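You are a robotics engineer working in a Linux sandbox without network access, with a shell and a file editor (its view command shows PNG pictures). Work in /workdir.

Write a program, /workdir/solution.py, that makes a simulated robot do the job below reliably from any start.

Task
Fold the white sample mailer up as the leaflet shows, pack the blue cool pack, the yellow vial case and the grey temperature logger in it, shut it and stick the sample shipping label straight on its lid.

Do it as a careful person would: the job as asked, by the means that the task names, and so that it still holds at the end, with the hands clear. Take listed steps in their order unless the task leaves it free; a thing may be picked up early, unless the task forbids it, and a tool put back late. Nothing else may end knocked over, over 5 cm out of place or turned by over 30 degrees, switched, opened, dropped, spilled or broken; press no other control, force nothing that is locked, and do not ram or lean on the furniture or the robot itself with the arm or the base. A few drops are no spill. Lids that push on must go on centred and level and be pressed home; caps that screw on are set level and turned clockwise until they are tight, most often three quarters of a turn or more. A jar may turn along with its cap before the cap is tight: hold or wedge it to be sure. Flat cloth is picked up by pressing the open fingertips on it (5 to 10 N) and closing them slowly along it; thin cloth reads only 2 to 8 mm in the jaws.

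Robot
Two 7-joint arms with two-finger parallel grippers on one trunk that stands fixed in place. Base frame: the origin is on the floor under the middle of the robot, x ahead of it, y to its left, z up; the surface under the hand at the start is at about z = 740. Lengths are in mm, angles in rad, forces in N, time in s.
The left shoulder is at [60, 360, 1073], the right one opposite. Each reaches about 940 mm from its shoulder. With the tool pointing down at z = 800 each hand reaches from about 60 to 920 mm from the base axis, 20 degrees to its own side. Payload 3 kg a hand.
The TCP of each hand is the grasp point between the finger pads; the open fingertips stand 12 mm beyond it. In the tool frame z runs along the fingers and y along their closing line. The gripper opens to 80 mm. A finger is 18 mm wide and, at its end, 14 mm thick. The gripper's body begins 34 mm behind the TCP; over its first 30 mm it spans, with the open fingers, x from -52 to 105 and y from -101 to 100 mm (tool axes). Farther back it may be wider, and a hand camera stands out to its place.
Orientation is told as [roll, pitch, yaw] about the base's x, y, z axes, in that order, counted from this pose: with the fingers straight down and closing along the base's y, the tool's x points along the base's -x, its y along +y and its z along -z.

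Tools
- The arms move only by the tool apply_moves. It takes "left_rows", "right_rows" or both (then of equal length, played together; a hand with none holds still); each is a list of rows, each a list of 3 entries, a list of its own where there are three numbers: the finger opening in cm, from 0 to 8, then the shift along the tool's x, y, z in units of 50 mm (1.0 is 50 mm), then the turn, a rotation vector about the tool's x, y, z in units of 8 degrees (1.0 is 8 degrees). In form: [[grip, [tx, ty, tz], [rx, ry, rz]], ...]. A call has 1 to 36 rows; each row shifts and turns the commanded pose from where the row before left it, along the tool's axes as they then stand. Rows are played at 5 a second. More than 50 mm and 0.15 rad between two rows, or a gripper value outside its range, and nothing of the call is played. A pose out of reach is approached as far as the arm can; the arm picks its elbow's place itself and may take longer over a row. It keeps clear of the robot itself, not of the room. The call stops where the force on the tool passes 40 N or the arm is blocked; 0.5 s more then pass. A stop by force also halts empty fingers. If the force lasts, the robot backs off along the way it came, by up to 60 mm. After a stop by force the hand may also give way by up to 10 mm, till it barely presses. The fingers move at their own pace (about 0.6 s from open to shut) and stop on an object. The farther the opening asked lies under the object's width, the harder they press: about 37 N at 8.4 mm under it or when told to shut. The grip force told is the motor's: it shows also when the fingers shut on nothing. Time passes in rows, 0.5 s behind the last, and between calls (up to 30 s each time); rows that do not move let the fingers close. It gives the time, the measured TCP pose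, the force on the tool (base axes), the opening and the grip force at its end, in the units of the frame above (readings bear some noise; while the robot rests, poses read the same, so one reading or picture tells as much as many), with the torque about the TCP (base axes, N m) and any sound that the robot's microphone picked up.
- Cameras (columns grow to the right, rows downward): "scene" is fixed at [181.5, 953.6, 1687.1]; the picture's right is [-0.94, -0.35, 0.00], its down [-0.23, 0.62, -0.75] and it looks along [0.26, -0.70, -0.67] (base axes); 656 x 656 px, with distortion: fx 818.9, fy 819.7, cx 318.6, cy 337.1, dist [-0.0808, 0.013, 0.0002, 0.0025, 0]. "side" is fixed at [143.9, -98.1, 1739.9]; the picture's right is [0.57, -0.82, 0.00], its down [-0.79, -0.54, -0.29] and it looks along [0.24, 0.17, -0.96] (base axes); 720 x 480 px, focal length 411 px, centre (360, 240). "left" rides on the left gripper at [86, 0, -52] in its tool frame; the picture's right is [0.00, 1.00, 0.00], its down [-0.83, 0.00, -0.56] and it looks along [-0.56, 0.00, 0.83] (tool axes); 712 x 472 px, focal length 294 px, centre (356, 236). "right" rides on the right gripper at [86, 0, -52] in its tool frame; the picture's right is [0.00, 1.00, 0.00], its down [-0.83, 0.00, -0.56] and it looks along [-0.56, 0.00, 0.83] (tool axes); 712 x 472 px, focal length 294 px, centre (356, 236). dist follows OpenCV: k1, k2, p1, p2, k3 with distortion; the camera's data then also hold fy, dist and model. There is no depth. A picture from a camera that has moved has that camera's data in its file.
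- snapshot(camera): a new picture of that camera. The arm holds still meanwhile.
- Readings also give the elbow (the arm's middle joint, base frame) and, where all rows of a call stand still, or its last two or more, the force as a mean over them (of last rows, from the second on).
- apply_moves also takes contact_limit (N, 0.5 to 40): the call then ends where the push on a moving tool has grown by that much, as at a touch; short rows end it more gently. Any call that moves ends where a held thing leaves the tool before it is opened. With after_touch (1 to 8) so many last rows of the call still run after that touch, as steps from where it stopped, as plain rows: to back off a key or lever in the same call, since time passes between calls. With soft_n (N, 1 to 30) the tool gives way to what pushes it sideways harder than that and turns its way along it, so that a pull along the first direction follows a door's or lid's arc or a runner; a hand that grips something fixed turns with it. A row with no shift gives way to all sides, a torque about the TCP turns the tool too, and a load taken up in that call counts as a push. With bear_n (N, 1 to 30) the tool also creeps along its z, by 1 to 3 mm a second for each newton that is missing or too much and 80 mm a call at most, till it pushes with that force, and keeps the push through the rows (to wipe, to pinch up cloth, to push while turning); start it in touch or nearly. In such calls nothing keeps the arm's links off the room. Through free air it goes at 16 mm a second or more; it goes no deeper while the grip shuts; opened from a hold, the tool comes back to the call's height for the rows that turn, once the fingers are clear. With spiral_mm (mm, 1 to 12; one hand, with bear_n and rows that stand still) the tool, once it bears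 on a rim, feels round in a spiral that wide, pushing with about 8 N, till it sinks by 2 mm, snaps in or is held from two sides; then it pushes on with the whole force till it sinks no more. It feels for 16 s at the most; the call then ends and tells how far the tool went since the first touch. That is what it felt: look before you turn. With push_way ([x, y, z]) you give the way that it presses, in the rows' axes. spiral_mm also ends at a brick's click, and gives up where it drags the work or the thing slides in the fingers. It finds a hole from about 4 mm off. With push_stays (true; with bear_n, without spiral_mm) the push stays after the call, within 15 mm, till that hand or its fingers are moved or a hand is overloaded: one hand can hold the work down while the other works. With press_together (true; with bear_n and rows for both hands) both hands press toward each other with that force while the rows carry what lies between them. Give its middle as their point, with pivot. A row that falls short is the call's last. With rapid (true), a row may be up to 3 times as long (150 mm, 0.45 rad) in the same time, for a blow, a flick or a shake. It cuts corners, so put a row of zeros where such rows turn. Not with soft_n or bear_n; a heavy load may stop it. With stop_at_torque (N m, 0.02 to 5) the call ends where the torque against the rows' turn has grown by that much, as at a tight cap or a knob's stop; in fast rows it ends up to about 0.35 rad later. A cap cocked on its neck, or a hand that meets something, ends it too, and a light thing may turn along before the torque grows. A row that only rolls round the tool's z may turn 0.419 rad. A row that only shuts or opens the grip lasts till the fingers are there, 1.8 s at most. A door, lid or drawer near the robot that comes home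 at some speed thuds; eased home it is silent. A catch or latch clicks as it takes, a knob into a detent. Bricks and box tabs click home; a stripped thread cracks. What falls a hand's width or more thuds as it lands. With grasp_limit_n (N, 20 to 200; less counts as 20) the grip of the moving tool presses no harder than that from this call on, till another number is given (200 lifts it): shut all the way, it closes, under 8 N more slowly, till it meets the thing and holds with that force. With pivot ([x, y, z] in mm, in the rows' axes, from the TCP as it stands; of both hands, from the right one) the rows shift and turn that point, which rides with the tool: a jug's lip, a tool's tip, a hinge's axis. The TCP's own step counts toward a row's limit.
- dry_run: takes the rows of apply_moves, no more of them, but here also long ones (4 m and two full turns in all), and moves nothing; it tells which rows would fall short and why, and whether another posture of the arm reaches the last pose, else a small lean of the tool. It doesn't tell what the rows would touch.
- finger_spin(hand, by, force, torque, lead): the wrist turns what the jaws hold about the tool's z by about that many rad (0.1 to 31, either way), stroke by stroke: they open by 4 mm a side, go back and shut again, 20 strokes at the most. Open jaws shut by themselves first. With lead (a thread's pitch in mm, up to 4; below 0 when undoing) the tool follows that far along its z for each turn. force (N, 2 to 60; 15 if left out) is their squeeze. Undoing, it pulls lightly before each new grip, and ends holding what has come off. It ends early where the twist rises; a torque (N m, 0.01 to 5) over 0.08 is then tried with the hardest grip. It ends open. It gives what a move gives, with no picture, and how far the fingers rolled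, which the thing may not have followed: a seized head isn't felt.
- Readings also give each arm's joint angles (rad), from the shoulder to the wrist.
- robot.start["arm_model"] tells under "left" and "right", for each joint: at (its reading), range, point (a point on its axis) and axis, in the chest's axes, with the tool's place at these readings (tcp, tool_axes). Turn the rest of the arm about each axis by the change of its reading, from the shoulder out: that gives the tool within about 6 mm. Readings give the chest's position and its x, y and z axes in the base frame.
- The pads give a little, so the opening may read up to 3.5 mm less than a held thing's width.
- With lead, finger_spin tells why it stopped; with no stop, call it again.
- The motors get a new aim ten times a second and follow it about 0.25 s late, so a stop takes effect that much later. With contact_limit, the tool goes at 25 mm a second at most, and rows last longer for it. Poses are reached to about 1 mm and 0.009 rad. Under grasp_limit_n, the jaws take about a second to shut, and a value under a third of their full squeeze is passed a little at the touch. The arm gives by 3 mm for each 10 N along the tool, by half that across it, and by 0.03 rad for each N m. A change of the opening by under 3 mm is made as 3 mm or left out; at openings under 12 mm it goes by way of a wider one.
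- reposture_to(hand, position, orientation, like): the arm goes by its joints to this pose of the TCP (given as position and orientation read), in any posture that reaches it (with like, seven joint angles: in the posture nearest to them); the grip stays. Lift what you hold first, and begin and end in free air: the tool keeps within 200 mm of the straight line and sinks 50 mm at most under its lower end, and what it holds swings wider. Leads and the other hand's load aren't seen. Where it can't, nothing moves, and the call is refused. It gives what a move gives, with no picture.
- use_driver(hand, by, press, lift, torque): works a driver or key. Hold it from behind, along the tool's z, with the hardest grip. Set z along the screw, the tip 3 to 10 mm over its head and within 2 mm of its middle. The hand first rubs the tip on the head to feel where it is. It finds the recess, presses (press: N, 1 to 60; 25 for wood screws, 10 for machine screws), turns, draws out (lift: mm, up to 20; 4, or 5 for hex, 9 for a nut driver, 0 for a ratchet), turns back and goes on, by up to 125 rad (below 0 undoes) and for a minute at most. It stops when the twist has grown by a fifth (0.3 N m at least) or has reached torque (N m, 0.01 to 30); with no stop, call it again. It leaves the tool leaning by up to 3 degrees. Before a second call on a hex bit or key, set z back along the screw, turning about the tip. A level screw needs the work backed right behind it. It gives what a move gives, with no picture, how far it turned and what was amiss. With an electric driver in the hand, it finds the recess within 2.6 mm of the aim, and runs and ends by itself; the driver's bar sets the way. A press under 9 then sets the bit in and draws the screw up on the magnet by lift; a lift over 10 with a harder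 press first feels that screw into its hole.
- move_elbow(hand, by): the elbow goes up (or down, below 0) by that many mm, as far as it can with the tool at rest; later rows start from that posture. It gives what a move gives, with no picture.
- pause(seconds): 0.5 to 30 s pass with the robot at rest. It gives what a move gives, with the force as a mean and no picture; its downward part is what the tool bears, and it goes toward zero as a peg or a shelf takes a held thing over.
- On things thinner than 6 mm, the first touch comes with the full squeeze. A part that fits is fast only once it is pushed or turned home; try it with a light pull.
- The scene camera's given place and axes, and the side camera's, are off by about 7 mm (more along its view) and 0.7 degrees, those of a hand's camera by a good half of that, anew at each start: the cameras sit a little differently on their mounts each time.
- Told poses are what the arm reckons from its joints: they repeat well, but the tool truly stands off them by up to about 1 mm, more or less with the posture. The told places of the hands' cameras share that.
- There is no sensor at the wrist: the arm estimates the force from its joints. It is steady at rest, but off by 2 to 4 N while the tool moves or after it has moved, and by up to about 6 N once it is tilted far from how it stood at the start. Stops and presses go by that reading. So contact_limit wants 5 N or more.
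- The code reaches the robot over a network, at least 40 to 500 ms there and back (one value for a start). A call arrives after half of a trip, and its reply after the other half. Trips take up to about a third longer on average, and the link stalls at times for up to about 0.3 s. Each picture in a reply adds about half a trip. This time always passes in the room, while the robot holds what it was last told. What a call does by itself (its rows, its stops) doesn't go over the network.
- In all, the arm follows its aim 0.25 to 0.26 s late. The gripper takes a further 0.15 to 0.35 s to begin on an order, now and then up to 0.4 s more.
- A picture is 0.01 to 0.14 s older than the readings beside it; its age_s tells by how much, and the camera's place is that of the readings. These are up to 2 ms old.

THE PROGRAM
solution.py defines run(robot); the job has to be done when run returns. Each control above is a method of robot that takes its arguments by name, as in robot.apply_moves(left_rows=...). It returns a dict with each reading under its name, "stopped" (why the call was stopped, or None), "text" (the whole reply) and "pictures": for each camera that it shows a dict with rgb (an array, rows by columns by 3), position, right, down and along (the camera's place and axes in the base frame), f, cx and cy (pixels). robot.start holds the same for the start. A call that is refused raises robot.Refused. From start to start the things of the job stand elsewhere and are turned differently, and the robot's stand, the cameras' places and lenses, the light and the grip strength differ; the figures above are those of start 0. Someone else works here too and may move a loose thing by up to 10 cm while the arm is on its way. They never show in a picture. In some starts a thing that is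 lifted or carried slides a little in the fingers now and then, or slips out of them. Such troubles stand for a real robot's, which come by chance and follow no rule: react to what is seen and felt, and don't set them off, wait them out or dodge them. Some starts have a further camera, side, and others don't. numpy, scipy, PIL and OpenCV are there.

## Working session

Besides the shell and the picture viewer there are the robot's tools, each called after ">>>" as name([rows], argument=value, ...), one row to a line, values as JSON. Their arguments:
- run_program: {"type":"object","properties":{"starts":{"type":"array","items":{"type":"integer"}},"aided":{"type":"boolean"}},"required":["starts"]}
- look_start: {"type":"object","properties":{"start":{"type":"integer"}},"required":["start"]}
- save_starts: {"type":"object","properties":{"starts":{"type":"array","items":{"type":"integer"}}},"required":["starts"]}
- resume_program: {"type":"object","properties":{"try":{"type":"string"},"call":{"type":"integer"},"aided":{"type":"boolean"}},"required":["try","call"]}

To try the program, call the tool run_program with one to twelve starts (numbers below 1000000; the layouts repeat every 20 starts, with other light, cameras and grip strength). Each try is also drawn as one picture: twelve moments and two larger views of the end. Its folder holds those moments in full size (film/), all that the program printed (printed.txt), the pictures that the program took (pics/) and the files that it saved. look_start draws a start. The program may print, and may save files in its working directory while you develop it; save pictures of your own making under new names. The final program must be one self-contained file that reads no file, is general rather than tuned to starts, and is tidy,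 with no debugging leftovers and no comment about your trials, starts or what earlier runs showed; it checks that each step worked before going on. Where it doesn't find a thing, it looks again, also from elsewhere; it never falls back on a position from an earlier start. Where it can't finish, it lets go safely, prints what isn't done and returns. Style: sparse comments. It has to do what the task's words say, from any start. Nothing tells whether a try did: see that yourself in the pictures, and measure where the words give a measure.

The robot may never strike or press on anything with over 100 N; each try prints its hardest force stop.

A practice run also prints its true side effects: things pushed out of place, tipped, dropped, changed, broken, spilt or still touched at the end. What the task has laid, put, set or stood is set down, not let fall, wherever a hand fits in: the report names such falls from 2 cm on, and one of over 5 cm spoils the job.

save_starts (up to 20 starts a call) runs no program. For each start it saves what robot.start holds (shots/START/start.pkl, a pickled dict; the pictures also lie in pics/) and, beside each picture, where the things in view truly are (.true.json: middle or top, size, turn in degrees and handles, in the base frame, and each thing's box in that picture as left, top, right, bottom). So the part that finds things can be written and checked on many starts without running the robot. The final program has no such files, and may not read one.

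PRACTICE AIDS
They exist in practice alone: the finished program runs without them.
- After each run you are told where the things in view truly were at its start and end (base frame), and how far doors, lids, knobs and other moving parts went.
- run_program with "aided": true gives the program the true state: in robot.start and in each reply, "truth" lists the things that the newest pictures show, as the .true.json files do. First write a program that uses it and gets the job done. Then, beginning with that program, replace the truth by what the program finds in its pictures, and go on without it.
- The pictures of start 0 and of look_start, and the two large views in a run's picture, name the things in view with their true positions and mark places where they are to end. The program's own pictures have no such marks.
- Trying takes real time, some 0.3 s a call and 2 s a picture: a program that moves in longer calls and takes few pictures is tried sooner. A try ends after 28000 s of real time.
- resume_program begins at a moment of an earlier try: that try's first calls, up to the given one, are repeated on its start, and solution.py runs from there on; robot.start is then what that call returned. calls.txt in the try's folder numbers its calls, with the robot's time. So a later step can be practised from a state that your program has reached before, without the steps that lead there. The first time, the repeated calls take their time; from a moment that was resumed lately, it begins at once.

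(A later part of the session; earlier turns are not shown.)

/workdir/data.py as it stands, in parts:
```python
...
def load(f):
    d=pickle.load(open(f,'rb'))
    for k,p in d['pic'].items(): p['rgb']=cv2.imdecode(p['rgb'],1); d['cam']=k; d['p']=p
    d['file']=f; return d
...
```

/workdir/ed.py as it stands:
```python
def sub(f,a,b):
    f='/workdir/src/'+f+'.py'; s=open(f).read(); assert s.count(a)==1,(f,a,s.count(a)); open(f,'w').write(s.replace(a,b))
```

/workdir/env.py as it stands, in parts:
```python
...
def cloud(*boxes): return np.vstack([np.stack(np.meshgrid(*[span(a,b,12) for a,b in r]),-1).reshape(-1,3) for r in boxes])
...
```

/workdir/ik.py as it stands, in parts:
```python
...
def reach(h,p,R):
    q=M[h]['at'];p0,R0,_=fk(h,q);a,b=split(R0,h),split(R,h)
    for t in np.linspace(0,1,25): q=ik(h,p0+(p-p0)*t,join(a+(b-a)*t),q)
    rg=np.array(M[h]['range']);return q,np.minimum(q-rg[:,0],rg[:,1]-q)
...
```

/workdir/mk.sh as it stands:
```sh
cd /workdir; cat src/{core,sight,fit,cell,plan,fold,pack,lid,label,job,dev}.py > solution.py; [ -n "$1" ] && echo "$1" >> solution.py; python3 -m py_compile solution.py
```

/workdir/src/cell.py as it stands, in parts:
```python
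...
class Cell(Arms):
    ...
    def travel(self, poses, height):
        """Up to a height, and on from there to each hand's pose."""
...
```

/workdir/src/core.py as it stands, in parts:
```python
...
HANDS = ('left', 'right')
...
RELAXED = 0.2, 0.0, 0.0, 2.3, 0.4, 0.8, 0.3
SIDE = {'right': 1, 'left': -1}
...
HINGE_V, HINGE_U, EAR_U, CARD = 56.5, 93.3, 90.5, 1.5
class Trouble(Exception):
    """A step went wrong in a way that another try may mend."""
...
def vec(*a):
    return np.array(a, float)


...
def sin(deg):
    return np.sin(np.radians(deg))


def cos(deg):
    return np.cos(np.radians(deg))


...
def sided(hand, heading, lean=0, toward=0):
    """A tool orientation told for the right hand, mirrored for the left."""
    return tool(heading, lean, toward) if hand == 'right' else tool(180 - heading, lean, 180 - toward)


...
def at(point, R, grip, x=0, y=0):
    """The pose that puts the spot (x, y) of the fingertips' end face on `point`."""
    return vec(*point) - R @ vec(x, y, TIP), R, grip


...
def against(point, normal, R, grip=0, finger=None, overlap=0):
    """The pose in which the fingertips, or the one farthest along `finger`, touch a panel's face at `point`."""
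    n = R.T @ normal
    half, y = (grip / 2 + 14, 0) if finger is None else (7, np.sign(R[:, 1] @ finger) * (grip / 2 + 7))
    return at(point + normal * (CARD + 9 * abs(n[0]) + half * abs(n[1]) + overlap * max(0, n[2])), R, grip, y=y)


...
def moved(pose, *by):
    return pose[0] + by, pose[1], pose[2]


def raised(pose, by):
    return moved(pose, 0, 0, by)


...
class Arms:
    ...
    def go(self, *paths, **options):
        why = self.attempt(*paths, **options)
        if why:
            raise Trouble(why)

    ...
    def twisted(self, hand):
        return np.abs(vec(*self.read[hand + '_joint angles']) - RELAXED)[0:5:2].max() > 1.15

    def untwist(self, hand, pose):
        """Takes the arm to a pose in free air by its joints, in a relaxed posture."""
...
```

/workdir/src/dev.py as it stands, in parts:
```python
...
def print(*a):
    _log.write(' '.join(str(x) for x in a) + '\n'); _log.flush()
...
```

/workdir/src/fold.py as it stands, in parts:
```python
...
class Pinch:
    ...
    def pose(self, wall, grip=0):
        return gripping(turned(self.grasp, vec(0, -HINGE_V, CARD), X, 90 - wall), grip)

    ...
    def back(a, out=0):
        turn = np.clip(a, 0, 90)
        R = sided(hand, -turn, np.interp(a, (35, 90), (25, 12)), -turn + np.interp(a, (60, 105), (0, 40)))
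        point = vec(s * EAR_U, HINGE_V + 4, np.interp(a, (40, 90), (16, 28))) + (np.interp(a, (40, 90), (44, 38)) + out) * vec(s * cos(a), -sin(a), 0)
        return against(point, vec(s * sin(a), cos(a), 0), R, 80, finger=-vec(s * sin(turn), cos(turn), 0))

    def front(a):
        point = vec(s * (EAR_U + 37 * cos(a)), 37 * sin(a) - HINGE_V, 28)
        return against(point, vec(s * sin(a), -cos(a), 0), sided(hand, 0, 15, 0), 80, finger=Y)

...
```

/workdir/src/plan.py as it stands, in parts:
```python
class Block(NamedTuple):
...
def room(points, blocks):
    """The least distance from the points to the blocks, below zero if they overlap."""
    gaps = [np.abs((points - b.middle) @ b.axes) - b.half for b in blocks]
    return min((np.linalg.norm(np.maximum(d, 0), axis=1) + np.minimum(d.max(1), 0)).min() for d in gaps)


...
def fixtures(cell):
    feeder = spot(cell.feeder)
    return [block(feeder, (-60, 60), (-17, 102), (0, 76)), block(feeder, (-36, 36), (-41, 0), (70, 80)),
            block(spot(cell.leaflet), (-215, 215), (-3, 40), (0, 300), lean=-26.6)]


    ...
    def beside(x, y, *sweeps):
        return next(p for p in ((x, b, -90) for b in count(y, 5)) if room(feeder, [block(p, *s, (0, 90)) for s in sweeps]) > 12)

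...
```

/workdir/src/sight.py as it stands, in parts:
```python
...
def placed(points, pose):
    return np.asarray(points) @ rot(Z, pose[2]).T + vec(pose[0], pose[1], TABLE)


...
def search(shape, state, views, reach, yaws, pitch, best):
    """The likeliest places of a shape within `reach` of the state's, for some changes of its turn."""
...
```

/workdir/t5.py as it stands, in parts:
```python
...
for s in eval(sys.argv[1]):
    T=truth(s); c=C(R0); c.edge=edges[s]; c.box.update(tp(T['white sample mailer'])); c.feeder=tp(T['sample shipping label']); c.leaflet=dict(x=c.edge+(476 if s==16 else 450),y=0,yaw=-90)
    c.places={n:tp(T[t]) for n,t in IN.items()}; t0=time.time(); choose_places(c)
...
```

View /workdir/runs/068_start32/film.png

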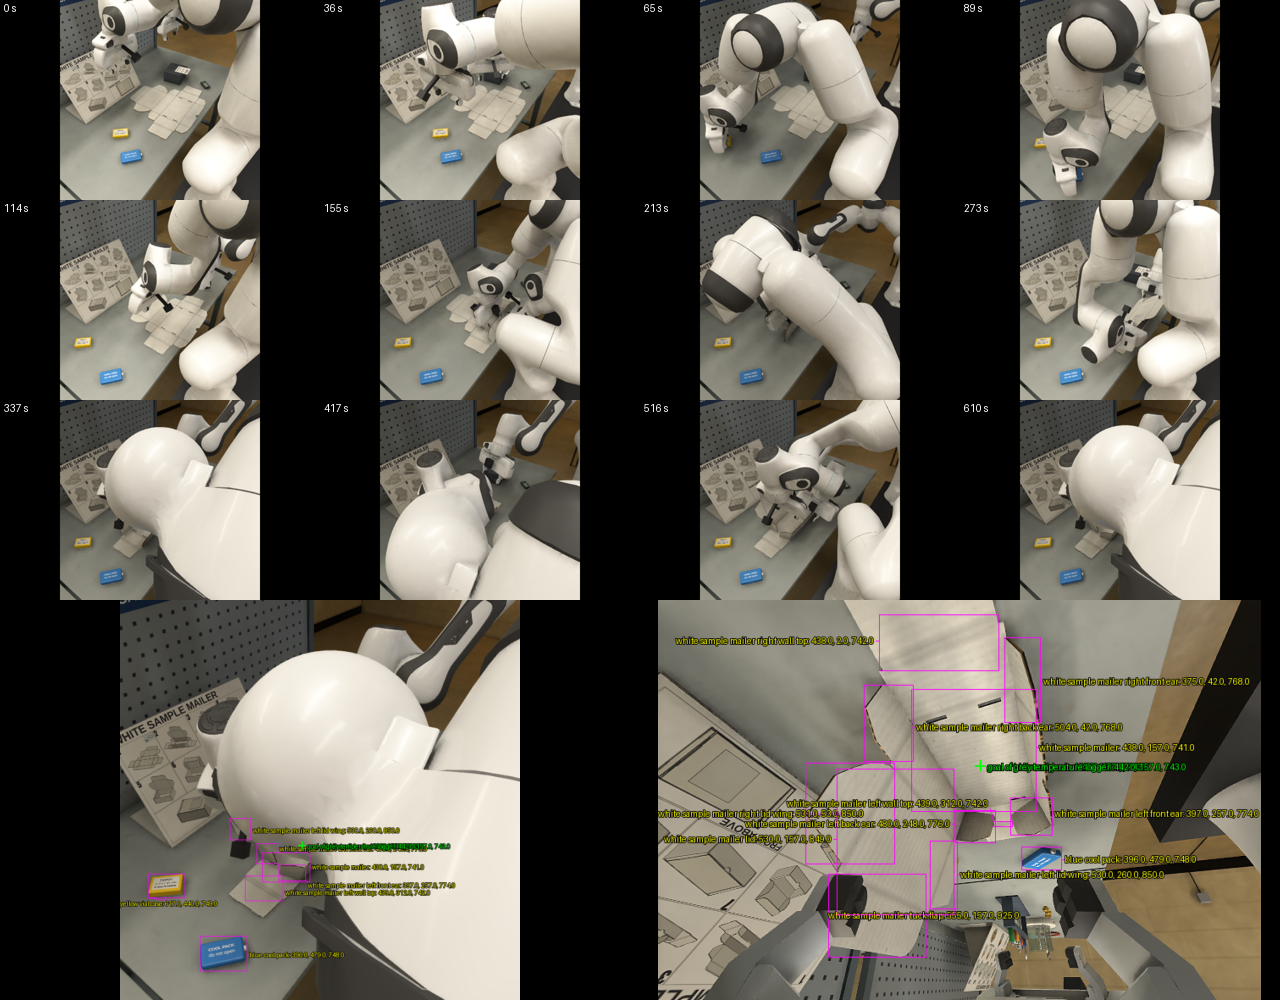

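```bash
cd /workdir; cat src/pack.py src/lid.py src/label.py
```

```text
AHEAD = 14
SLOTS = {'cool pack': (-1, -16, 6), 'vial case': (1, 24, 2), 'logger': (0, 2, 0)}


class Grasp(NamedTuple):
    cost: float
    gap: float
    hand: str
    pose: tuple
    width: float


def backed(pose, by):
    return pose[0] - by * pose[1][:, 2], pose[1], pose[2]


def strain(hand, pose, place):
    """How far an arm is from being at ease in a pose that is told in a thing's frame."""
    x, y, _ = placed(backed(pose, 210)[0], place)
    distance, heading = np.hypot(x - 60, y + 360 * SIDE[hand]), place[2] + split(pose[1], hand)[3]
    return (max(0, distance - 700) + 4 * max(0, distance - 775, 335 - distance)
            + max(0, abs(wrap(heading - 180 - 30 * SIDE[hand])) - 60) + 0.2 * max(0, SIDE[hand] * y))


def grasps(name, place, blocks, plain):
    """The ways to take an item that keep clear of the blocks, best first; the plain ones suit packing."""
    length, width, _ = np.ptp(ITEMS[name].ranges, axis=1)
    ways = [(heading, 0, AHEAD, width) for heading in (0, 180)]
    if not plain:
        for lean in (0, 14, 25, -15, -30, -42):
            ways += [(heading, lean, ahead, width) for heading in (0, 180) for ahead in (AHEAD, 0)]
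            ways += [(heading, lean, 0, length) for heading in (90, 270) if length < 73]
    found = []
    for heading, lean, ahead, across in ways:
        pose = foot((ahead * cos(heading), ahead * sin(heading), 7 - abs(lean) / 10), tool(heading, lean, heading), min(80, across + 24))
        gap = min(hand_room(backed(pose, by), place, blocks) for by in (0, 45))
        cost = 6 * max(0, 20 - gap) + abs(lean) + 40 * (across > width)
        found += [Grasp(cost + strain(hand, pose, place), gap, hand, pose, across) for hand in HANDS if gap > 4]
    return sorted(found, key=lambda grasp: grasp.cost)


def descent(pose):
    return [raised(backed(pose, 100), 120), backed(pose, 100), pose]


def take(cell, name, grasp):
    """Looks at an item from close by and grips it; the work frame is then the item's."""
    hand, pose, before = grasp.hand, grasp.pose, cell.places.pop(name)
    cell.frame(*spot(before))
    cell.travel({hand: descent(pose)[0]}, 240)
    cell.go({hand: gripping(descent(pose)[1], 80)})
    cell.sync(hand)
    worth, now = locate(ITEMS[name], before, [cell.snap(hand)], (15, 15), (-8, 0, 8), 5)
    if worth < 0.6 or np.hypot(now['x'] - before['x'], now['y'] - before['y']) > 12:
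        raise Trouble(f'the {name} is not where it was')
    cell.frame(*spot(now))
    cell.go({hand: backed(pose, 35)}, 120)
    cell.go({hand: pose}, 25, contact_limit=12)
    cell.go({hand: gripping(pose, 0)}, wait=4, grasp_limit_n=25)
    if abs(cell.opening(hand) + 1 - grasp.width) > 5:
        raise Trouble(f'the fingers missed the {name}')


def bring(cell, grasp, path, speed):
    why = cell.attempt({grasp.hand: [gripping(pose, 0) for pose in path]}, speed, loaded=True)
    if 'left the tool' in (why or '') or cell.opening(grasp.hand) < grasp.width - 8:
        cell.trails[grasp.hand].clear()
        why = 'the item slipped out of the fingers'
    if why:
        raise Trouble(why)


def clear_of_box(cell, grasp):
    other = OTHER[grasp.hand]
    cell.frame(*spot(cell.box)[:2], -90)
    cell.travel({other: at((SIDE[other] * 330, -40, 260), sided(other, -90), 80)}, 240)


def around(cell, name):
    """What a hand that goes for an item has to keep clear of."""
    return fixtures(cell) + loose(cell, name) + ([block(spot(cell.box), *STANDING)] if cell.locked else [])


def suits(cell, name, place, area, margin):
    """Whether an item at this place is out of the way, and can later be taken for packing."""
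    others = fixtures(cell) + loose(cell, name) + [block(cell.home, *STANDING)]
    return room(placed(cloud(ITEMS[name].ranges), place), area) > margin and any(
        grasp.gap > margin and grasp.cost < 150 for grasp in grasps(name, place, others, True))


def set_aside(cell, name, area):
    """Moves an item to the nearest spot that suits it."""
    x, y, yaw = spot(cell.places[name])
    blocks, shape = around(cell, name), cloud(ITEMS[name].ranges)
    spots = [(a, b, yaw) for a in np.arange(cell.edge + 65, cell.edge + 400, 20) for b in np.arange(-480, 521, 20)]
    spots.sort(key=lambda p: np.hypot(p[0] - x, p[1] - y) + 2 * max(0, abs(p[1]) - 420))
    good = (p for p in spots if room(placed(shape, p), blocks) > 24 and suits(cell, name, p, area, 20))
    for goal in islice(good, 12):
        for grasp in grasps(name, (x, y, yaw), blocks, False)[:8]:
            cell.frame(x, y, yaw)
            there = moved(grasp.pose, *cell.local((*goal[:2], TABLE)))
            if hand_room(grasp.pose, goal, blocks) < 10 or strain(grasp.hand, grasp.pose, goal) > 150:
                continue
            if not cell.reaches(grasp.hand, [*descent(grasp.pose), raised(there, 80), there]):
                continue
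            between = [(x + (goal[0] - x) * t, y + (goal[1] - y) * t, yaw) for t in span(0, 1, 0.1)]
            low = all(min(hand_room(raised(grasp.pose, 26), p, blocks), room(placed(shape + 26 * Z, p), blocks)) > 4 for p in between)
            clear_of_box(cell, grasp)
            take(cell, name, grasp)
            there, lift = moved(grasp.pose, *cell.local((*goal[:2], TABLE))), 28 if low else 85
            bring(cell, grasp, [raised(grasp.pose, lift), raised(there, lift), raised(there, 8)], 100)
            cell.places[name] = dict(x=goal[0], y=goal[1], yaw=cell.yaw)
            cell.attempt({grasp.hand: gripping(there, 0)}, 20, contact_limit=12)
            cell.go({grasp.hand: gripping(cell.pose(grasp.hand), grasp.pose[2])}, wait=3)
            cell.go({grasp.hand: [backed(there, 45), raised(backed(there, 45), 170)]})
            return
    raise GiveUp(f'there is no way to move the {name}')


def in_the_way(cell):
    area = work_area(cell)
    return [name for name, place in cell.places.items() if not suits(cell, name, spot(place), area, 7)]


def clear_bench(cell):
    def effort(name):
        return min((g.cost for g in grasps(name, spot(cell.places[name]), around(cell, name), False)), default=np.inf)

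    set_aside(cell, min(in_the_way(cell), key=effort), work_area(cell))


def pack(cell, name):
    """Lays an item across the floor; those at the sides go in tilted, so that the hand clears the walls."""
    side, u, nudge = SLOTS[name]
    cell.frame(*spot(cell.places[name]))
    usable = (g for g in grasps(name, spot(cell.places[name]), around(cell, name), True) if cell.reaches(g.hand, descent(g.pose)))
    grasp = next(usable, None)
    if grasp is None:
        set_aside(cell, name, [block(spot(cell.box), *STANDING)])
        return pack(cell, name)
    hand, width = grasp.hand, grasp.width + 1.5
    clear_of_box(cell, grasp)
    take(cell, name, grasp)
    bring(cell, grasp, [raised(grasp.pose, 86)], 80)
    cell.frame(*spot(cell.box))
    if side:
        edge = vec(u, 0, 4.5)
        down = turned(at(edge + (side * width / 2, -AHEAD, 7), tool(-90), 0), edge, -side * Y, 19)
    else:
        down = at((u, -AHEAD, 22.5), tool(-90), 0)
    over = moved(down, -side * 10, -10, 92 - down[0][2] + TIP)
    (across, v, z), R, _ = cell.pose(hand)
    wide = np.sign(across) * max(abs(across), 265) if v > -40 else across
    bring(cell, grasp, [(vec(wide, v, z), R, 0), (vec(wide, -35, z), tool(-90), 0), (over[0] - 10 * Y, tool(-90), 0), over], 120)
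    bring(cell, grasp, [moved(down, -side * 6, 0, 15)], 60)
    cell.attempt({hand: down}, 20, contact_limit=12)
    cell.go({hand: gripping(cell.pose(hand), width + 7)}, wait=3)
    if nudge:
        cell.go({hand: [gripping(cell.pose(hand), gap) for gap in span(width + 4, width - 2 * nudge, 3)]}, wait=2)
        cell.go({hand: gripping(cell.pose(hand), width + 7)}, wait=3)
    cell.go({hand: gripping(over, width + 7)}, 60)
    cell.go({hand: at((SIDE[hand] * 60, -70, 200), tool(-90), 80)})


LID_HINGE = vec(0, HINGE_V, 59.5)


def astride_lid(hand, gap, grip=None):
    """Fingers from the side, the rear one flat behind the upright lid."""
    return at((SIDE[hand] * 56, HINGE_V + 2.5 - gap / 2, 104), sided(hand, 180, 78, 0), gap if grip is None else grip)


def bend_wing(cell, hand):
    """Sweeps a wing in against the lid and leaves the fingers astride both. Returns the other hand's pinch."""
    s, R = SIDE[hand], astride_lid(hand, 80)[1]

    def pushing(a):
        point = vec(s * 82, HINGE_V, 104) + np.interp(a, (45, 110), (36, 32)) * vec(s * cos(a), -sin(a), 0)
        return against(point, vec(s * sin(a), cos(a), 0), R, 80, finger=-Y)

    cell.go({hand: aside(hand, -90), OTHER[hand]: at((-s * 200, -60, 200), sided(OTHER[hand], 0), 40)})
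    pinch = Pinch(cell, OTHER[hand], 23, 5)
    pinch.steady()
    cell.go({hand: moved(pushing(-25), s * 45, 0, 130)})
    cell.sync(hand)
    cell.go({hand: [moved(pushing(-25), s * 40, 0, 0), pushing(-25)]}, 150)
    cell.go({hand: [pushing(a) for a in (-10, *range(0, 136, 15), 145)]}, 40)
    gap = HINGE_V + 42.5 - cell.pose(hand)[0][1]
    cell.go({hand: [moved(astride_lid(hand, k), 0, k - gap, 0) for k in span(80, gap, 8)]}, 25)
    return pinch


def leave_wing(cell, hand):
    pose = moved(astride_lid(hand, 70), 0, 4, 0)
    cell.go({hand: pose}, 35)
    cell.go({hand: [moved(pose, SIDE[hand] * 50, 0, 0), moved(pose, SIDE[hand] * 120, 0, 30)]}, 60)


def fold_right_wing(cell):
    pinch = bend_wing(cell, 'right')
    cell.go({'right': astride_lid('right', 14)}, 10)
    cell.robot.pause(seconds=8)
    leave_wing(cell, 'right')
    pinch.release()


def fold_left_wing_and_tuck(cell):
    """The left hand folds its wing, and holds the lid by it while the right hand folds the tuck flap."""
    def pushing(a):
        return against(vec(30, HINGE_V - 35 * sin(a), 169.5 + 35 * cos(a)), vec(0, cos(a), sin(a)), tool(0), 80, finger=-Y)

    bend_wing(cell, 'left').release()
    cell.go({'right': [moved(pushing(-20), 60, -120, 60), raised(pushing(-20), 50), pushing(-20), pushing(-5)]})
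    cell.attempt({'left': astride_lid('left', 7, 0)}, 15, wait=1, grasp_limit_n=25)
    cell.go({'right': [pushing(a) for a in (15, 30, 45, 60, 75, 90, 105, 115)]}, 50)
    cell.go({'left': astride_lid('left', 20), 'right': [raised(pushing(115), 25), raised(pushing(115), 90)]}, 80)
    leave_wing(cell, 'left')
    cell.go({'right': at((150, -60, 260), tool(0), 80)})


def shut_lid(cell):
    """Tips the lid forward, squeezes its flap under it to pass behind the front wall, and presses it home."""
    def axes(a):
        return vec(0, -sin(a), cos(a)), vec(0, cos(a), sin(a))

    def pushing(a, gap, r, lean=0):
        (up, out), R = axes(a), tool(0, lean, -90)
        return at(LID_HINGE + r * up + CARD * out, R, gap, y=np.sign(R[1, 1]) * gap / 2)

    def tucking(a, tuck, reach, lean=25):
        (up, out), (down, ahead), R = axes(a), axes(a + tuck), tool(0, lean, -90)
        front = 110 * up + reach * down + CARD * ahead
        gap = (CARD - front @ out) / (axes(lean)[1] @ out)
        return at(LID_HINGE + front, R, gap, y=-np.sign(R[1, 1]) * gap / 2)

    start = cell.box['lid'] + cell.box['back'] - 90
    cell.go({'left': [wall_top('left', 90, 150, 60), wall_top('left', 0, 72, 60)], 'right': at((150, -60, 260), tool(0), 80)})
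    cell.go({'left': wall_top('left', 0, 60, 60)}, 12)
    cell.bear('left', 16)
    cell.go({'right': raised(pushing(start - 8, 80, 97), 80)})
    cell.sync('right')
    cell.go({'right': pushing(start - 8, 80, 97)}, 100)
    cell.go({'right': [pushing(a, 80, 97) for a in span(start, 56, 12)]}, 40)
    cell.go({'right': [pushing(56, gap, 97) for gap in (70, 60, 50, 44)]}, 25)
    for stage in ((56, 65, 34, 0), (56, 80, 34, 8), (56, 95, 34, 16), (57, 116, 34), (62, 117, 33), (67, 113, 31), (72, 105, 27)):
        cell.attempt({'right': tucking(*stage)}, 20)
    cell.attempt({'right': pushing(73, 70, 85, 25)}, 30)
    for stage in ((78, 70, 88, 16), (84, 70, 90, 10), (90, 70, 92, 10), (92, 70, 94, 10)):
        cell.attempt({'right': pushing(*stage)}, 15)
    cell.attempt({'right': raised(pushing(90, 70, 96, 10), -7)}, 10)
    cell.robot.pause(seconds=9)
    cell.ease('right', 30)
    cell.ease('left')
    cell.go({'left': wall_top('left', 90, 150, 60), 'right': raised(cell.pose('right'), 100)}, 100)


LABEL_U, LID_TOP, LID_SLOPE = 20, 59.5, 2.5
SLANT, SAG, HANGING = tool(0, 58, -90), rot(X, -37), vec(0, 32.4, -24)


def label_pose(u, v, z, grip=0):
    return at((u, v, z), SLANT, grip)


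def printed_on(place, u, z, views):
    """Whether the label's print shows at both ends of the place where it should lie."""
    ends = [np.stack(np.meshgrid(np.arange(u - 28, u + 28), np.arange(v - 12, v + 12), [z]), -1)[:, :, 0] for v in (-23, 26)]
    return any(min(view.ink(placed(end, place)) for end in ends) > 0.07 for view in views)


def peel_label(cell):
    """Pinches the label's free end and draws it off the feeder, if it is still there."""
    cell.travel({'left': aside('left', -90)}, 200)
    cell.frame(*spot(cell.feeder))
    cell.travel({'right': at((0, -20, 190), tool(-90), 80)}, 200)
    cell.sync('right')
    view = cell.snap('right')
    cell.feeder = locate(FEEDER, cell.feeder, [view], (105, 105), range(-30, 31, 6))[1]
    cell.frame(*spot(cell.feeder))
    cell.go({'right': at((0, -70, 210), tool(0), 30)})
    if printed_on(spot(cell.feeder), 0, 75, [view]):
        cell.go({'right': [label_pose(0, -70, 130, 30), label_pose(0, -55, 95, 30)]})
        cell.sync('right')
        cell.go({'right': label_pose(0, -27, 79, 30)}, 40)
        cell.go({'right': label_pose(0, -27, 83)}, wait=4, grasp_limit_n=25)
        cell.go({'right': [label_pose(0, -40, 90), label_pose(0, -86, 125), label_pose(0, -95, 150)]}, 40)


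def inspect_label(cell):
    """Shows the label to the left camera; gives a function that corrects a pose for how it hangs in the fingers."""
    shown = label_pose(160, -22, 135)
    cell.frame(*spot(cell.box))
    cell.go({'right': shown, 'left': at((60, 10, 235), tool(180), 80)}, 100)
    views, plane = [cell.snap('left')], (placed(shown[0] + HANGING, spot(cell.box)), cell.axes @ SAG)
    found = [refine(LABEL, dict(x=x, y=y, yaw=yaw, plane=plane), views, PLACE) for x in (0, -8, 8) for y in (0, -8, 8) for yaw in (0, -10, 10)]
    best = max(found, key=lambda state: merit(LABEL, state, views))
    if merit(LABEL, best, views) < 0.6:
        raise Trouble('the label is not in the hand')
    off, turn = SAG @ vec(best['x'], best['y'], 0), best['yaw'] * (abs(best['yaw']) > 2.5)
    return lambda pose: turned(pose, pose[0] + HANGING + off, SAG[:, 2], -turn, -off)


def lay_label(cell):
    """Lays the label's far end on the lid and pins it there, so that the glue lets go of the finger."""
    def laying(v, z, grip=0):
        return corrected(label_pose(LABEL_U, v, LID_TOP + z, grip))

    def pinning(u, v, z):
        return foot((u, v, z), tool(-30, 55, 150), 0)

    peel_label(cell)
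    corrected = inspect_label(cell)
    cell.go({'left': [at((-120, 10, 235), tool(180), 0), pinning(-150, 20, 150)]}, 120)
    cell.glance('left')
    for pin in (18, 12, 22):
        cell.go({'right': laying(-22, 80)}, 120, wait=3)
        cell.go({'right': [laying(*p) for p in ((-19, 46), (-20, 39), (-23, 29), (-25, 21), (-26, 16))]}, 30)
        cell.go({'left': [pinning(-30, pin, 90), pinning(LABEL_U, pin, 72)]}, 100)
        cell.go({'left': pinning(LABEL_U, pin, LID_TOP + 1)}, 12)
        cell.bear('left', 12)
        cell.go({'right': laying(-26, 19, 12)}, wait=3)
        cell.attempt({'right': [laying(v, z, 12) for v, z in ((-32, 20), (-42, 20), (-62, 23))]}, 12)
        cell.ease('left')
        cell.go({'left': pinning(-70, 20, 130)}, 100)
        if printed_on(spot(cell.box), LABEL_U, LID_TOP, [cell.snap('left')]):
            break
        cell.go({'right': laying(-62, 60)}, 60)
    cell.go({'right': [laying(-80, 60, 12), at((200, -40, 200), tool(0), 12)]}, 100)


def press_label(cell):
    """Dabs the label down from its far end to its near one, along the middle and then along both sides."""
    def dab(v, z):
        return at((LABEL_U, v, LID_TOP + v * sin(LID_SLOPE) + z), tool(-90, LID_SLOPE, -90), grip)

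    cell.travel({'left': aside('left', -90)}, 200)
    for grip in (0, 38):
        cell.go({'right': dab(32, 15)}, 120, wait=3)
        for v in span(32, -32, 10):
            cell.go({'right': [dab(v, 4), dab(v, -5)]}, 15, wait=2)
            cell.go({'right': dab(v, 4)}, 30)
    cell.pressed = spot(cell.box)
```

```bash
cd /workdir; grep -h "out of reach" runs/03*/log.txt runs/04*/log.txt 2>/dev/null | head -3 | cut -c1-400; python3 - <<'E'
from ed import sub
sub('core',"""            why, short = self.read['stopped'], 'out of reach' in self.read['text']
            row = re.search(r'row (\\d+)', why or '')
            played = int(row[1]) if row else 36
            if short and not why and max(map(self.miss, paths)) > 12:
                why = 'out of reach'
""","""            why, short = self.read['stopped'], re.search(r'out of reach.*', self.read['text'])
            if short and not why and max(map(self.miss, paths)) > 12:
                why = short[0]
            row = re.search(r'row (\\d+)', why or '')
            played = int(row[1]) if row else 36
""")
sub('core',"""    def attempt(self, paths, speed""","""    def stroke(self, *paths, **options):
        \"\"\"A folding move, which is of use even if the arm falls short of its end.\"\"\"
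        why = self.attempt(*paths, **options)
        if why and 'out of reach' not in why:
            raise Trouble(why)

    def attempt(self, paths, speed""")
sub('core',"""    def twisted(self, hand):
        return np.abs(vec(*self.read[hand + '_joint angles']) - RELAXED)[0:5:2].max() > 1.15

""","")
sub('cell',"""        for hand in filter(self.twisted, HANDS):
            free = at((SIDE[hand] * 330, -30, 320), sided(hand, -20), 80)
            self.travel({hand: free}, 200)
            self.untwist(hand, free)
            self.travel({hand: poses[hand]}, 200)
""","""        for hand in HANDS:
            if self.relax(hand, 1.15):
                self.travel({hand: poses[hand]}, 200)
""")
sub('cell',"""    def overview(self""","""    def relax(self, hand, limit):
        \"\"\"Takes an arm whose roll joints have wound up to free air and unwinds it there.\"\"\"
        shoulder, _, upper, _, fore, *_ = np.abs(vec(*self.read[hand + '_joint angles']) - RELAXED)
        if upper < limit and max(shoulder, fore) < 1.15:
            return False
        free = at((SIDE[hand] * 330, -30, 320), sided(hand, -20), 80)
        self.travel({hand: free}, 200)
        self.untwist(hand, free)
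        return True

    def overview(self""")
sub('fold',"""        around = self.pose(self.rest, 40)
        cell.go(""","""        around = self.pose(self.rest, 40)
        cell.relax(hand, 0.4)
        cell.go(""")
sub('fold',"cell.go({hand: [back(a) for a in range(0, 151, 15)]}, 40)","cell.stroke({hand: [back(a) for a in range(0, 151, 15)]}, 40)")
sub('fold',"cell.go({hand: [front(a) for a in (*range(0, 136, 15), 145)]}, 40)","cell.stroke({hand: [front(a) for a in (*range(0, 136, 15), 145)]}, 40)")
sub('plan',"max(0, np.hypot(x - 60, y + 360) - 660) + 0.1 * abs(x - near)","0.5 * max(0, np.hypot(x - 60, y + 360) - 670) + max(0, 490 - x) + 0.1 * abs(x - near)")
sub('plan',"min(cell.leaflet['x'] - 230, 560)) + 1, 10)","min(cell.leaflet['x'] - 230, 560)) + 1, 5)")
E
sed -i 's/(476 if s==16 else 450)/(476 if s==16 else 470)/' t5.py; bash mk.sh; python3 t5.py "range(20)" | cut -c1-60; python3 - <<'E'
import pickle,glob
for d in sorted(glob.glob('/workdir/runs/06[08]*')+glob.glob('/workdir/runs/05[89]*')):
    try:
        f=open(d+'/states.pkl','rb'); pickle.load(f); s=pickle.load(f); print(d[-12:],s['cell']['edge'],s['cell']['leaflet'])
    except Exception as e: pass
E
```

```text
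[267 t=608 TROUBLE out of reach] l[-183.3   44.8  139.1] e[0. 0. 0.] F[ 2 -1 -2] g59 | box [0. 0. 1.] y0.0 t0 bw=91 lbe=90 lfe=90 liw=88 llw=10 low=90 lwt=91 l=23 rlw=91 tf=14
0 [393.  40. -90.] [538. 175. -90.] 2 513 717 ['cool pack', 
1 [543.   0. -90.] [543.   5. -90.] 1 599 605 ['vial case']
2 [443.   0. -90.] [508.  30. -90.] 1 556 594 ['cool pack']
3 [543.   0. -90.] [543.  65. -90.] 1 566 643 ['cool pack', 
4 [493. 110. -90.] [558. 180. -90.] 1 530 735 ['cool pack', 
5 [393.   0. -90.] [538.  90. -90.] 1 549 656 ['cool pack', 
6 [493.   0. -90.] [493.   5. -90.] 1 560 566 ['cool pack', 
7 [343.  40. -90.] [488.  75. -90.] 1 514 610 ['cool pack', 
8 [493.   0. -90.] [498.  10. -90.] 1 561 573 ['cool pack', 
9 [493.   0. -90.] [528.  50. -90.] 1 561 622 ['cool pack', 
10 [393.  30. -90.] [538. 125. -90.] 1 533 681 ['cool pack',
11 [443.   0. -90.] [508.  20. -90.] 1 562 587 ['cool pack',
12 [343.  65. -90.] [488. 190. -90.] 1 461 697 ['cool pack',
13 [443.   0. -90.] [533.  60. -90.] 1 560 633 ['cool pack',
14 [393.   0. -90.] [523.  45. -90.] 1 560 615 ['cool pack',
15 [493.   0. -90.] [543.  70. -90.] 1 563 647 ['cool pack',
16 [493.   0. -90.] [493. -20. -90.] 2 576 551 ['cool pack',
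17 [393.  25. -90.] [538. 115. -90.] 1 537 674 ['vial case']
18 [493.  55. -90.] [558. 120. -90.] 1 553 692 ['cool pack',
19 [443.   0. -90.] [493.   0. -90.] 1 563 563 ['cool pack',
s/058_start0 301.55233579180305 {'x': np.float64(757.126296558619), 'y': np.float64(100.15573395914805), 'yaw': np.float64(-90.98189269031312)}
/058_start11 350.76947534581757 {'x': np.float64(837.1325201555926), 'y': np.float64(-40.23983721391303), 'yaw': np.float64(-90.3638217971036)}
/058_start12 250.97590289646206 {'x': np.float64(694.0924306541659), 'y': np.float64(145.33028456059927), 'yaw': np.float64(-92.18021220945674)}
s/058_start3 449.9238925609981 {'x': np.float64(908.7911163396468), 'y': np.float64(-28.06708743852953), 'yaw': np.float64(-85.71885794389566)}
s/058_start4 400.8927404343844 {'x': np.float64(851.4923713781394), 'y': np.float64(47.76462545351657), 'yaw': np.float64(-95.28572223133193)}
s/058_start7 252.38592207990396 {'x': np.float64(698.8387103354387), 'y': np.float64(-5.361252603139042), 'yaw': np.float64(-90.49984771596378)}
/068_start22 349.8551799680001 {'x': np.float64(828.474734660852), 'y': np.float64(37.93675282034186), 'yaw': np.float64(-90.0456181860179)}
/068_start27 251.99598932427648 {'x': np.float64(698.1311312646902), 'y': np.float64(-4.012831225425038), 'yaw': np.float64(-90.79110658200285)}
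/068_start28 400.1643338969027 {'x': np.float64(846.2738348306073), 'y': np.float64(31.333333612968538), 'yaw': np.float64(-91.83896578272292)}
/068_start32 252.00411997848613 {'x': np.float64(694.5022937310845), 'y': np.float64(144.87532898008138), 'yaw': np.float64(-92.26971786437845)}
```

```bash
cd /workdir; python3 - <<'E'
from ed import sub
sub('fold',"""    def back(a, out=0):
        turn = np.clip(a, 0, 90)
        R = sided(hand, -turn, np.interp(a, (35, 90), (25, 12)), -turn + np.interp(a, (60, 105), (0, 40)))
        point = vec(s * EAR_U, HINGE_V + 4, np.interp(a, (40, 90), (16, 28))) + (np.interp(a, (40, 90), (44, 38)) + out) * vec(s * cos(a), -sin(a), 0)
        return against(point, vec(s * sin(a), cos(a), 0), R, 80, finger=-vec(s * sin(turn), cos(turn), 0))
""","""    def back(a):
        turn, grip = np.clip(a, 0, 90), np.interp(a, (-15, 15), (56, 80))
        R = sided(hand, -turn, np.interp(a, (35, 90), (25, 12)), -turn + np.interp(a, (60, 105), (0, 40)))
        point = vec(s * EAR_U, HINGE_V + 4, np.interp(a, (40, 90), (16, 28))) + np.interp(a, (40, 90), (44, 38)) * vec(s * cos(a), -sin(a), 0)
        return against(point, vec(s * sin(a), cos(a), 0), R, grip, finger=-vec(s * sin(turn), cos(turn), 0))
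""")
sub('fold',"[raised(back(-15, 40), 110), back(-15, 35), back(-15)]","[moved(back(-15), s * 40, 0, 110), moved(back(-15), s * 35, 0, 0), back(-15)]")
sub('fold',"raised(back(80, 30), 60)]","moved(back(80), s * 5, -30, 60)]")
sub('plan',"""    depths = np.arange(near, max(near, min(cell.leaflet['x'] - 230, 560)) + 1, 5)
    cell.home = min((beside(x, -20, ((0, 372), (-42, 26)), ((0, 302), (-120, 230))) for x in depths), key=unease)
""","""    homes = [beside(x, -20, ((0, 372), (-42, 26)), ((0, 302), (-120, 220))) for x in np.arange(near, 561, 5)]
    behind, leaflet = cloud(((-170, 170), (100, 216), (45, 45))), fixtures(cell)[-1:]
    cell.home = min((home for home in homes if room(placed(behind, home), leaflet) > 8), key=unease, default=cell.start)
""")
E
sed -i 's/(476 if s==16 else 470)/(476 if s==16 else 444)/' t5.py; bash mk.sh; python3 t5.py "[0,4,7,12,5,10]" | cut -c1-60
```

```text
0 [393.  40. -90.] [538. 175. -90.] 2 513 717 ['cool pack', 
4 [493. 110. -90.] [558. 180. -90.] 1 530 735 ['cool pack', 
7 [343.  40. -90.] [488.  75. -90.] 1 514 610 ['cool pack', 
12 [343.  65. -90.] [488. 190. -90.] 1 461 697 ['cool pack',
5 [393.   0. -90.] [538.  90. -90.] 1 549 656 ['cool pack', 
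10 [393.  30. -90.] [538. 125. -90.] 1 533 681 ['cool pack',
```

>>> run_program(starts=[52,47,40], aided=true)

```text
start 52: the program ran to its end; ended at 1227 s after 520 calls; force stops 1, the hardest at 40 N; side effects: none; picture: runs/076_start52/film.png
truly, at the start (base frame, mm): white sample mailer middle [388.0, -9.0, 741.0], turned -87.0 degrees; blue cool pack middle [393.0, 365.0, 748.0], turned -131.0 degrees; white sample mailer inside top [392.0, -9.0, 743.0], turned -87.0 degrees; yellow vial case middle [517.0, 300.0, 749.0], turned 43.0 degrees; grey temperature logger middle [356.0, -286.0, 748.0], turned -38.0 degrees; sample shipping label middle [507.0, -257.0, 815.0], turned -81.0 degrees; label feeder middle [549.0, -250.0, 777.0], turned -81.0 degrees; white sample mailer right lid wing middle [563.0, -104.0, 741.0], turned to 0.0 degrees (shut 90.0, open 0.0); white sample mailer right back ear middle [478.0, -120.0, 741.0], turned to 0.0 degrees (shut 90.0, open 0.0); white sample mailer right inner wall middle [397.0, -195.0, 741.0], turned to 0.0 degrees (shut 90.0, open 0.0); white sample mailer right wall top middle [395.0, -164.0, 741.0], turned to 0.0 degrees (shut 90.0, open 0.0); white sample mailer right outer wall middle [394.0, -131.0, 741.0], turned to -0.0 degrees (shut 90.0, open 0.0); mailer leaflet middle [791.0, 142.0, 873.0], turned -92.0 degrees; white sample mailer left lid wing middle [553.0, 102.0, 741.0], turned to 0.0 degrees (shut 90.0, open 0.0); white sample mailer lid middle [557.0, -1.0, 741.0], turned to -0.0 degrees (shut 90.0, open 0.0); white sample mailer left back ear middle [466.0, 110.0, 741.0], turned to 0.0 degrees (shut 90.0, open 0.0)
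truly, at the end (base frame, mm): white sample mailer middle [481.0, 181.0, 741.0], turned -91.0 degrees; blue cool pack middle [485.0, 226.0, 751.0], turned -2.0 degrees; white sample mailer inside top [485.0, 181.0, 743.0], turned -91.0 degrees; yellow vial case middle [478.0, 134.0, 752.0], turned 0.0 degrees; grey temperature logger middle [478.0, 179.0, 751.0], turned -1.0 degrees; sample shipping label middle [507.0, -257.0, 815.0], turned -81.0 degrees; white sample mailer right wall top middle [480.0, 90.0, 800.0], turned to 88.1 degrees (shut 90.0, open 0.0); white sample mailer left wall top middle [483.0, 271.0, 799.0], turned to 91.1 degrees (shut 90.0, open 0.0); white sample mailer right lid wing middle [480.0, 101.0, 776.0], turned to 95.4 degrees (shut 90.0, open 0.0); white sample mailer right outer wall middle [480.0, 87.0, 771.0], turned to 89.5 degrees (shut 90.0, open 0.0); white sample mailer right front ear middle [448.0, 91.0, 770.0], turned to 89.5 degrees (shut 90.0, open 0.0); white sample mailer left lid wing middle [483.0, 259.0, 776.0], turned to 100.6 degrees (shut 90.0, open 0.0); white sample mailer right inner wall middle [480.0, 94.0, 771.0], turned to 91.2 degrees (shut 90.0, open 0.0); white sample mailer left outer wall middle [483.0, 274.0, 771.0], turned to 89.5 degrees (shut 90.0, open 0.0); white sample mailer left front ear middle [451.0, 271.0, 770.0], turned to 89.5 degrees (shut 90.0, open 0.0); white sample mailer left inner wall middle [483.0, 267.0, 771.0], turned to 88.2 degrees (shut 90.0, open 0.0)
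truly, parts that move: white sample mailer right lid wing turns from 90 (shut) to 0 (open) degrees: 0 at the start, 0 to 160.3 on the way, 95.4 at the end; white sample mailer right back ear turns from 90 (shut) to 0 (open) degrees: 0 at the start, -2 to 133.3 on the way, 89.5 at the end; white sample mailer right inner wall turns from 90 (shut) to 0 (open) degrees: 0 at the start, 0 to 109.6 on the way, 91.2 at the end; white sample mailer right wall top turns from 90 (shut) to 0 (open) degrees: 0 at the start, -0.3 to 94.6 on the way, 88.1 at the end; white sample mailer right outer wall turns from 90 (shut) to 0 (open) degrees: -0 at the start, -0 to 90.4 on the way, 89.5 at the end; white sample mailer left lid wing turns from 90 (shut) to 0 (open) degrees: 0 at the start, 0 to 172 on the way, 100.6 at the end; white sample mailer lid turns from 90 (shut) to 0 (open) degrees: -0 at the start, -3.3 to 91.1 on the way, 91.1 at the end; white sample mailer left back ear turns from 90 (shut) to 0 (open) degrees: 0 at the start, -2 to 143.5 on the way, 89.5 at the end
GIVEUP laying the label on the lid laying the label on the lid failed 4 times

start 47: the program ran to its end; ended at 1034 s after 455 calls; force stops 1, the hardest at 40 N; side effects: none; picture: runs/076_start47/film.png
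truly, at the start (base frame, mm): white sample mailer middle [423.0, -65.0, 741.0], turned -65.0 degrees; blue cool pack middle [331.0, 261.0, 748.0], turned 144.0 degrees; white sample mailer inside top [427.0, -63.0, 743.0], turned -65.0 degrees; yellow vial case middle [623.0, 226.0, 749.0], turned -119.0 degrees; grey temperature logger middle [459.0, -360.0, 748.0], turned 134.0 degrees; sample shipping label middle [585.0, -297.0, 815.0], turned -121.0 degrees; white sample mailer left lid wing middle [533.0, 101.0, 741.0], turned to 0.0 degrees (shut 90.0, open 0.0); white sample mailer tuck flap middle [649.0, 42.0, 741.0], turned to -0.0 degrees (shut 90.0, open 0.0); mailer leaflet middle [794.0, -6.0, 873.0], turned -91.0 degrees; white sample mailer lid middle [576.0, 8.0, 741.0], turned to -0.0 degrees (shut 90.0, open 0.0); white sample mailer left back ear middle [450.0, 75.0, 741.0], turned to 0.0 degrees (shut 90.0, open 0.0); white sample mailer right inner wall middle [503.0, -233.0, 741.0], turned to 0.0 degrees (shut 90.0, open 0.0); white sample mailer right wall top middle [490.0, -205.0, 741.0], turned to 0.0 degrees (shut 90.0, open 0.0); label feeder middle [622.0, -319.0, 777.0], turned -121.0 degrees; white sample mailer back wall middle [501.0, -28.0, 741.0], turned to -0.0 degrees (shut 90.0, open 0.0); white sample mailer right outer wall middle [476.0, -176.0, 741.0], turned to -0.0 degrees (shut 90.0, open 0.0)
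truly, at the end (base frame, mm): white sample mailer middle [498.0, 88.0, 741.0], turned -90.0 degrees; blue cool pack middle [335.0, 342.0, 748.0], turned 144.0 degrees; white sample mailer inside top [502.0, 88.0, 743.0], turned -90.0 degrees; yellow vial case middle [616.0, 381.0, 749.0], turned -119.0 degrees; grey temperature logger middle [438.0, -340.0, 748.0], turned 134.0 degrees; sample shipping label middle [585.0, -297.0, 815.0], turned -121.0 degrees; white sample mailer left lid wing middle [552.0, 191.0, 855.0], turned to 1.3 degrees (shut 90.0, open 0.0); white sample mailer right lid wing middle [553.0, -15.0, 855.0], turned to 0.0 degrees (shut 90.0, open 0.0); white sample mailer tuck flap middle [551.0, 88.0, 935.0], turned to -0.0 degrees (shut 90.0, open 0.0); white sample mailer left wall top middle [497.0, 178.0, 800.0], turned to 88.9 degrees (shut 90.0, open 0.0); white sample mailer right wall top middle [498.0, -3.0, 800.0], turned to 89.4 degrees (shut 90.0, open 0.0); white sample mailer lid middle [553.0, 88.0, 854.0], turned to 0.3 degrees (shut 90.0, open 0.0); white sample mailer left outer wall middle [497.0, 181.0, 771.0], turned to 89.5 degrees (shut 90.0, open 0.0); white sample mailer right outer wall middle [498.0, -6.0, 771.0], turned to 89.5 degrees (shut 90.0, open 0.0); white sample mailer left inner wall middle [497.0, 174.0, 771.0], turned to 90.4 degrees (shut 90.0, open 0.0); white sample mailer left front ear middle [466.0, 178.0, 769.0], turned to 89.5 degrees (shut 90.0, open 0.0)
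truly, parts that move: white sample mailer left lid wing turns from 90 (shut) to 0 (open) degrees: 0 at the start, 0 to 5.5 on the way, 1.3 at the end; white sample mailer tuck flap turns from 90 (shut) to 0 (open) degrees: -0 at the start, -0 to -0 on the way, -0 at the end; white sample mailer lid turns from 90 (shut) to 0 (open) degrees: -0 at the start, -0.6 to 3.1 on the way, 0.3 at the end; white sample mailer left back ear turns from 90 (shut) to 0 (open) degrees: 0 at the start, -2 to 147.1 on the way, 89.5 at the end; white sample mailer right inner wall turns from 90 (shut) to 0 (open) degrees: 0 at the start, 0 to 109.5 on the way, 89.9 at the end; white sample mailer right wall top turns from 90 (shut) to 0 (open) degrees: 0 at the start, -0.2 to 99 on the way, 89.4 at the end; white sample mailer back wall turns from 90 (shut) to 0 (open) degrees: -0 at the start, -0 to 91.3 on the way, 90.7 at the end; white sample mailer right outer wall turns from 90 (shut) to 0 (open) degrees: -0 at the start, -0 to 90.4 on the way, 89.5 at the end
GIVEUP packing the cool pack packing the cool pack failed 4 times

start 40: the program ran to its end; ended at 1473 s after 576 calls; force stops 3, the hardest at 40 N; side effects: none; picture: runs/076_start40/film.png
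truly, at the start (base frame, mm): white sample mailer middle [464.0, 91.0, 741.0], turned 158.0 degrees; blue cool pack middle [446.0, 342.0, 748.0], turned -174.0 degrees; white sample mailer inside top [462.0, 88.0, 743.0], turned 158.0 degrees; yellow vial case middle [625.0, 240.0, 749.0], turned 18.0 degrees; grey temperature logger middle [388.0, -285.0, 748.0], turned -81.0 degrees; sample shipping label middle [550.0, -265.0, 815.0], turned -123.0 degrees; label feeder middle [586.0, -289.0, 777.0], turned -123.0 degrees; white sample mailer left front ear middle [602.0, 126.0, 741.0], turned to -0.0 degrees (shut 90.0, open 0.0); white sample mailer front wall middle [496.0, 170.0, 741.0], turned to 0.0 degrees (shut 90.0, open 0.0); white sample mailer left lid wing middle [496.0, -105.0, 741.0], turned to 0.0 degrees (shut 90.0, open 0.0); mailer leaflet middle [852.0, 98.0, 873.0], turned -91.0 degrees; white sample mailer left back ear middle [539.0, -30.0, 741.0], turned to 0.0 degrees (shut 90.0, open 0.0); white sample mailer left inner wall middle [637.0, 22.0, 741.0], turned to 0.0 degrees (shut 90.0, open 0.0); white sample mailer left wall top middle [607.0, 33.0, 741.0], turned to 0.0 degrees (shut 90.0, open 0.0); white sample mailer right front ear middle [389.0, 212.0, 741.0], turned to -0.0 degrees (shut 90.0, open 0.0); white sample mailer left outer wall middle [577.0, 46.0, 741.0], turned to -0.0 degrees (shut 90.0, open 0.0)
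truly, at the end (base frame, mm): white sample mailer middle [541.0, 163.0, 741.0], turned -89.0 degrees; blue cool pack middle [538.0, 208.0, 751.0], turned 179.0 degrees; white sample mailer inside top [545.0, 163.0, 743.0], turned -89.0 degrees; yellow vial case middle [540.0, 118.0, 752.0], turned 1.0 degrees; grey temperature logger middle [537.0, 163.0, 751.0], turned -179.0 degrees; sample shipping label middle [539.0, 142.0, 799.0], turned -88.0 degrees; white sample mailer left wall top middle [540.0, 253.0, 800.0], turned to 89.3 degrees (shut 90.0, open 0.0); white sample mailer right wall top middle [543.0, 73.0, 800.0], turned to 88.8 degrees (shut 90.0, open 0.0); white sample mailer right lid wing middle [543.0, 83.0, 776.0], turned to 94.6 degrees (shut 90.0, open 0.0); white sample mailer left lid wing middle [541.0, 241.0, 776.0], turned to 101.2 degrees (shut 90.0, open 0.0); white sample mailer right outer wall middle [543.0, 70.0, 771.0], turned to 89.5 degrees (shut 90.0, open 0.0); white sample mailer left outer wall middle [540.0, 257.0, 771.0], turned to 89.5 degrees (shut 90.0, open 0.0); white sample mailer left front ear middle [508.0, 253.0, 769.0], turned to 89.5 degrees (shut 90.0, open 0.0); white sample mailer right front ear middle [511.0, 73.0, 769.0], turned to 89.5 degrees (shut 90.0, open 0.0); white sample mailer left inner wall middle [540.0, 249.0, 771.0], turned to 90.0 degrees (shut 90.0, open 0.0); white sample mailer right inner wall middle [543.0, 77.0, 771.0], turned to 90.5 degrees (shut 90.0, open 0.0)
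truly, parts that move: white sample mailer left front ear turns from 90 (shut) to 0 (open) degrees: -0 at the start, -0.2 to 143.7 on the way, 89.5 at the end; white sample mailer front wall turns from 90 (shut) to 0 (open) degrees: 0 at the start, 0 to 131.3 on the way, 89.4 at the end; white sample mailer left lid wing turns from 90 (shut) to 0 (open) degrees: 0 at the start, 0 to 172 on the way, 101.2 at the end; white sample mailer left back ear turns from 90 (shut) to 0 (open) degrees: 0 at the start, -1.6 to 146.7 on the way, 89.5 at the end; white sample mailer left inner wall turns from 90 (shut) to 0 (open) degrees: 0 at the start, 0 to 112.4 on the way, 90 at the end; white sample mailer left wall top turns from 90 (shut) to 0 (open) degrees: 0 at the start, 0 to 98.7 on the way, 89.3 at the end; white sample mailer right front ear turns from 90 (shut) to 0 (open) degrees: -0 at the start, -0 to 145.3 on the way, 89.5 at the end; white sample mailer left outer wall turns from 90 (shut) to 0 (open) degrees: -0 at the start, -0 to 90.4 on the way, 89.5 at the end
DONE
```

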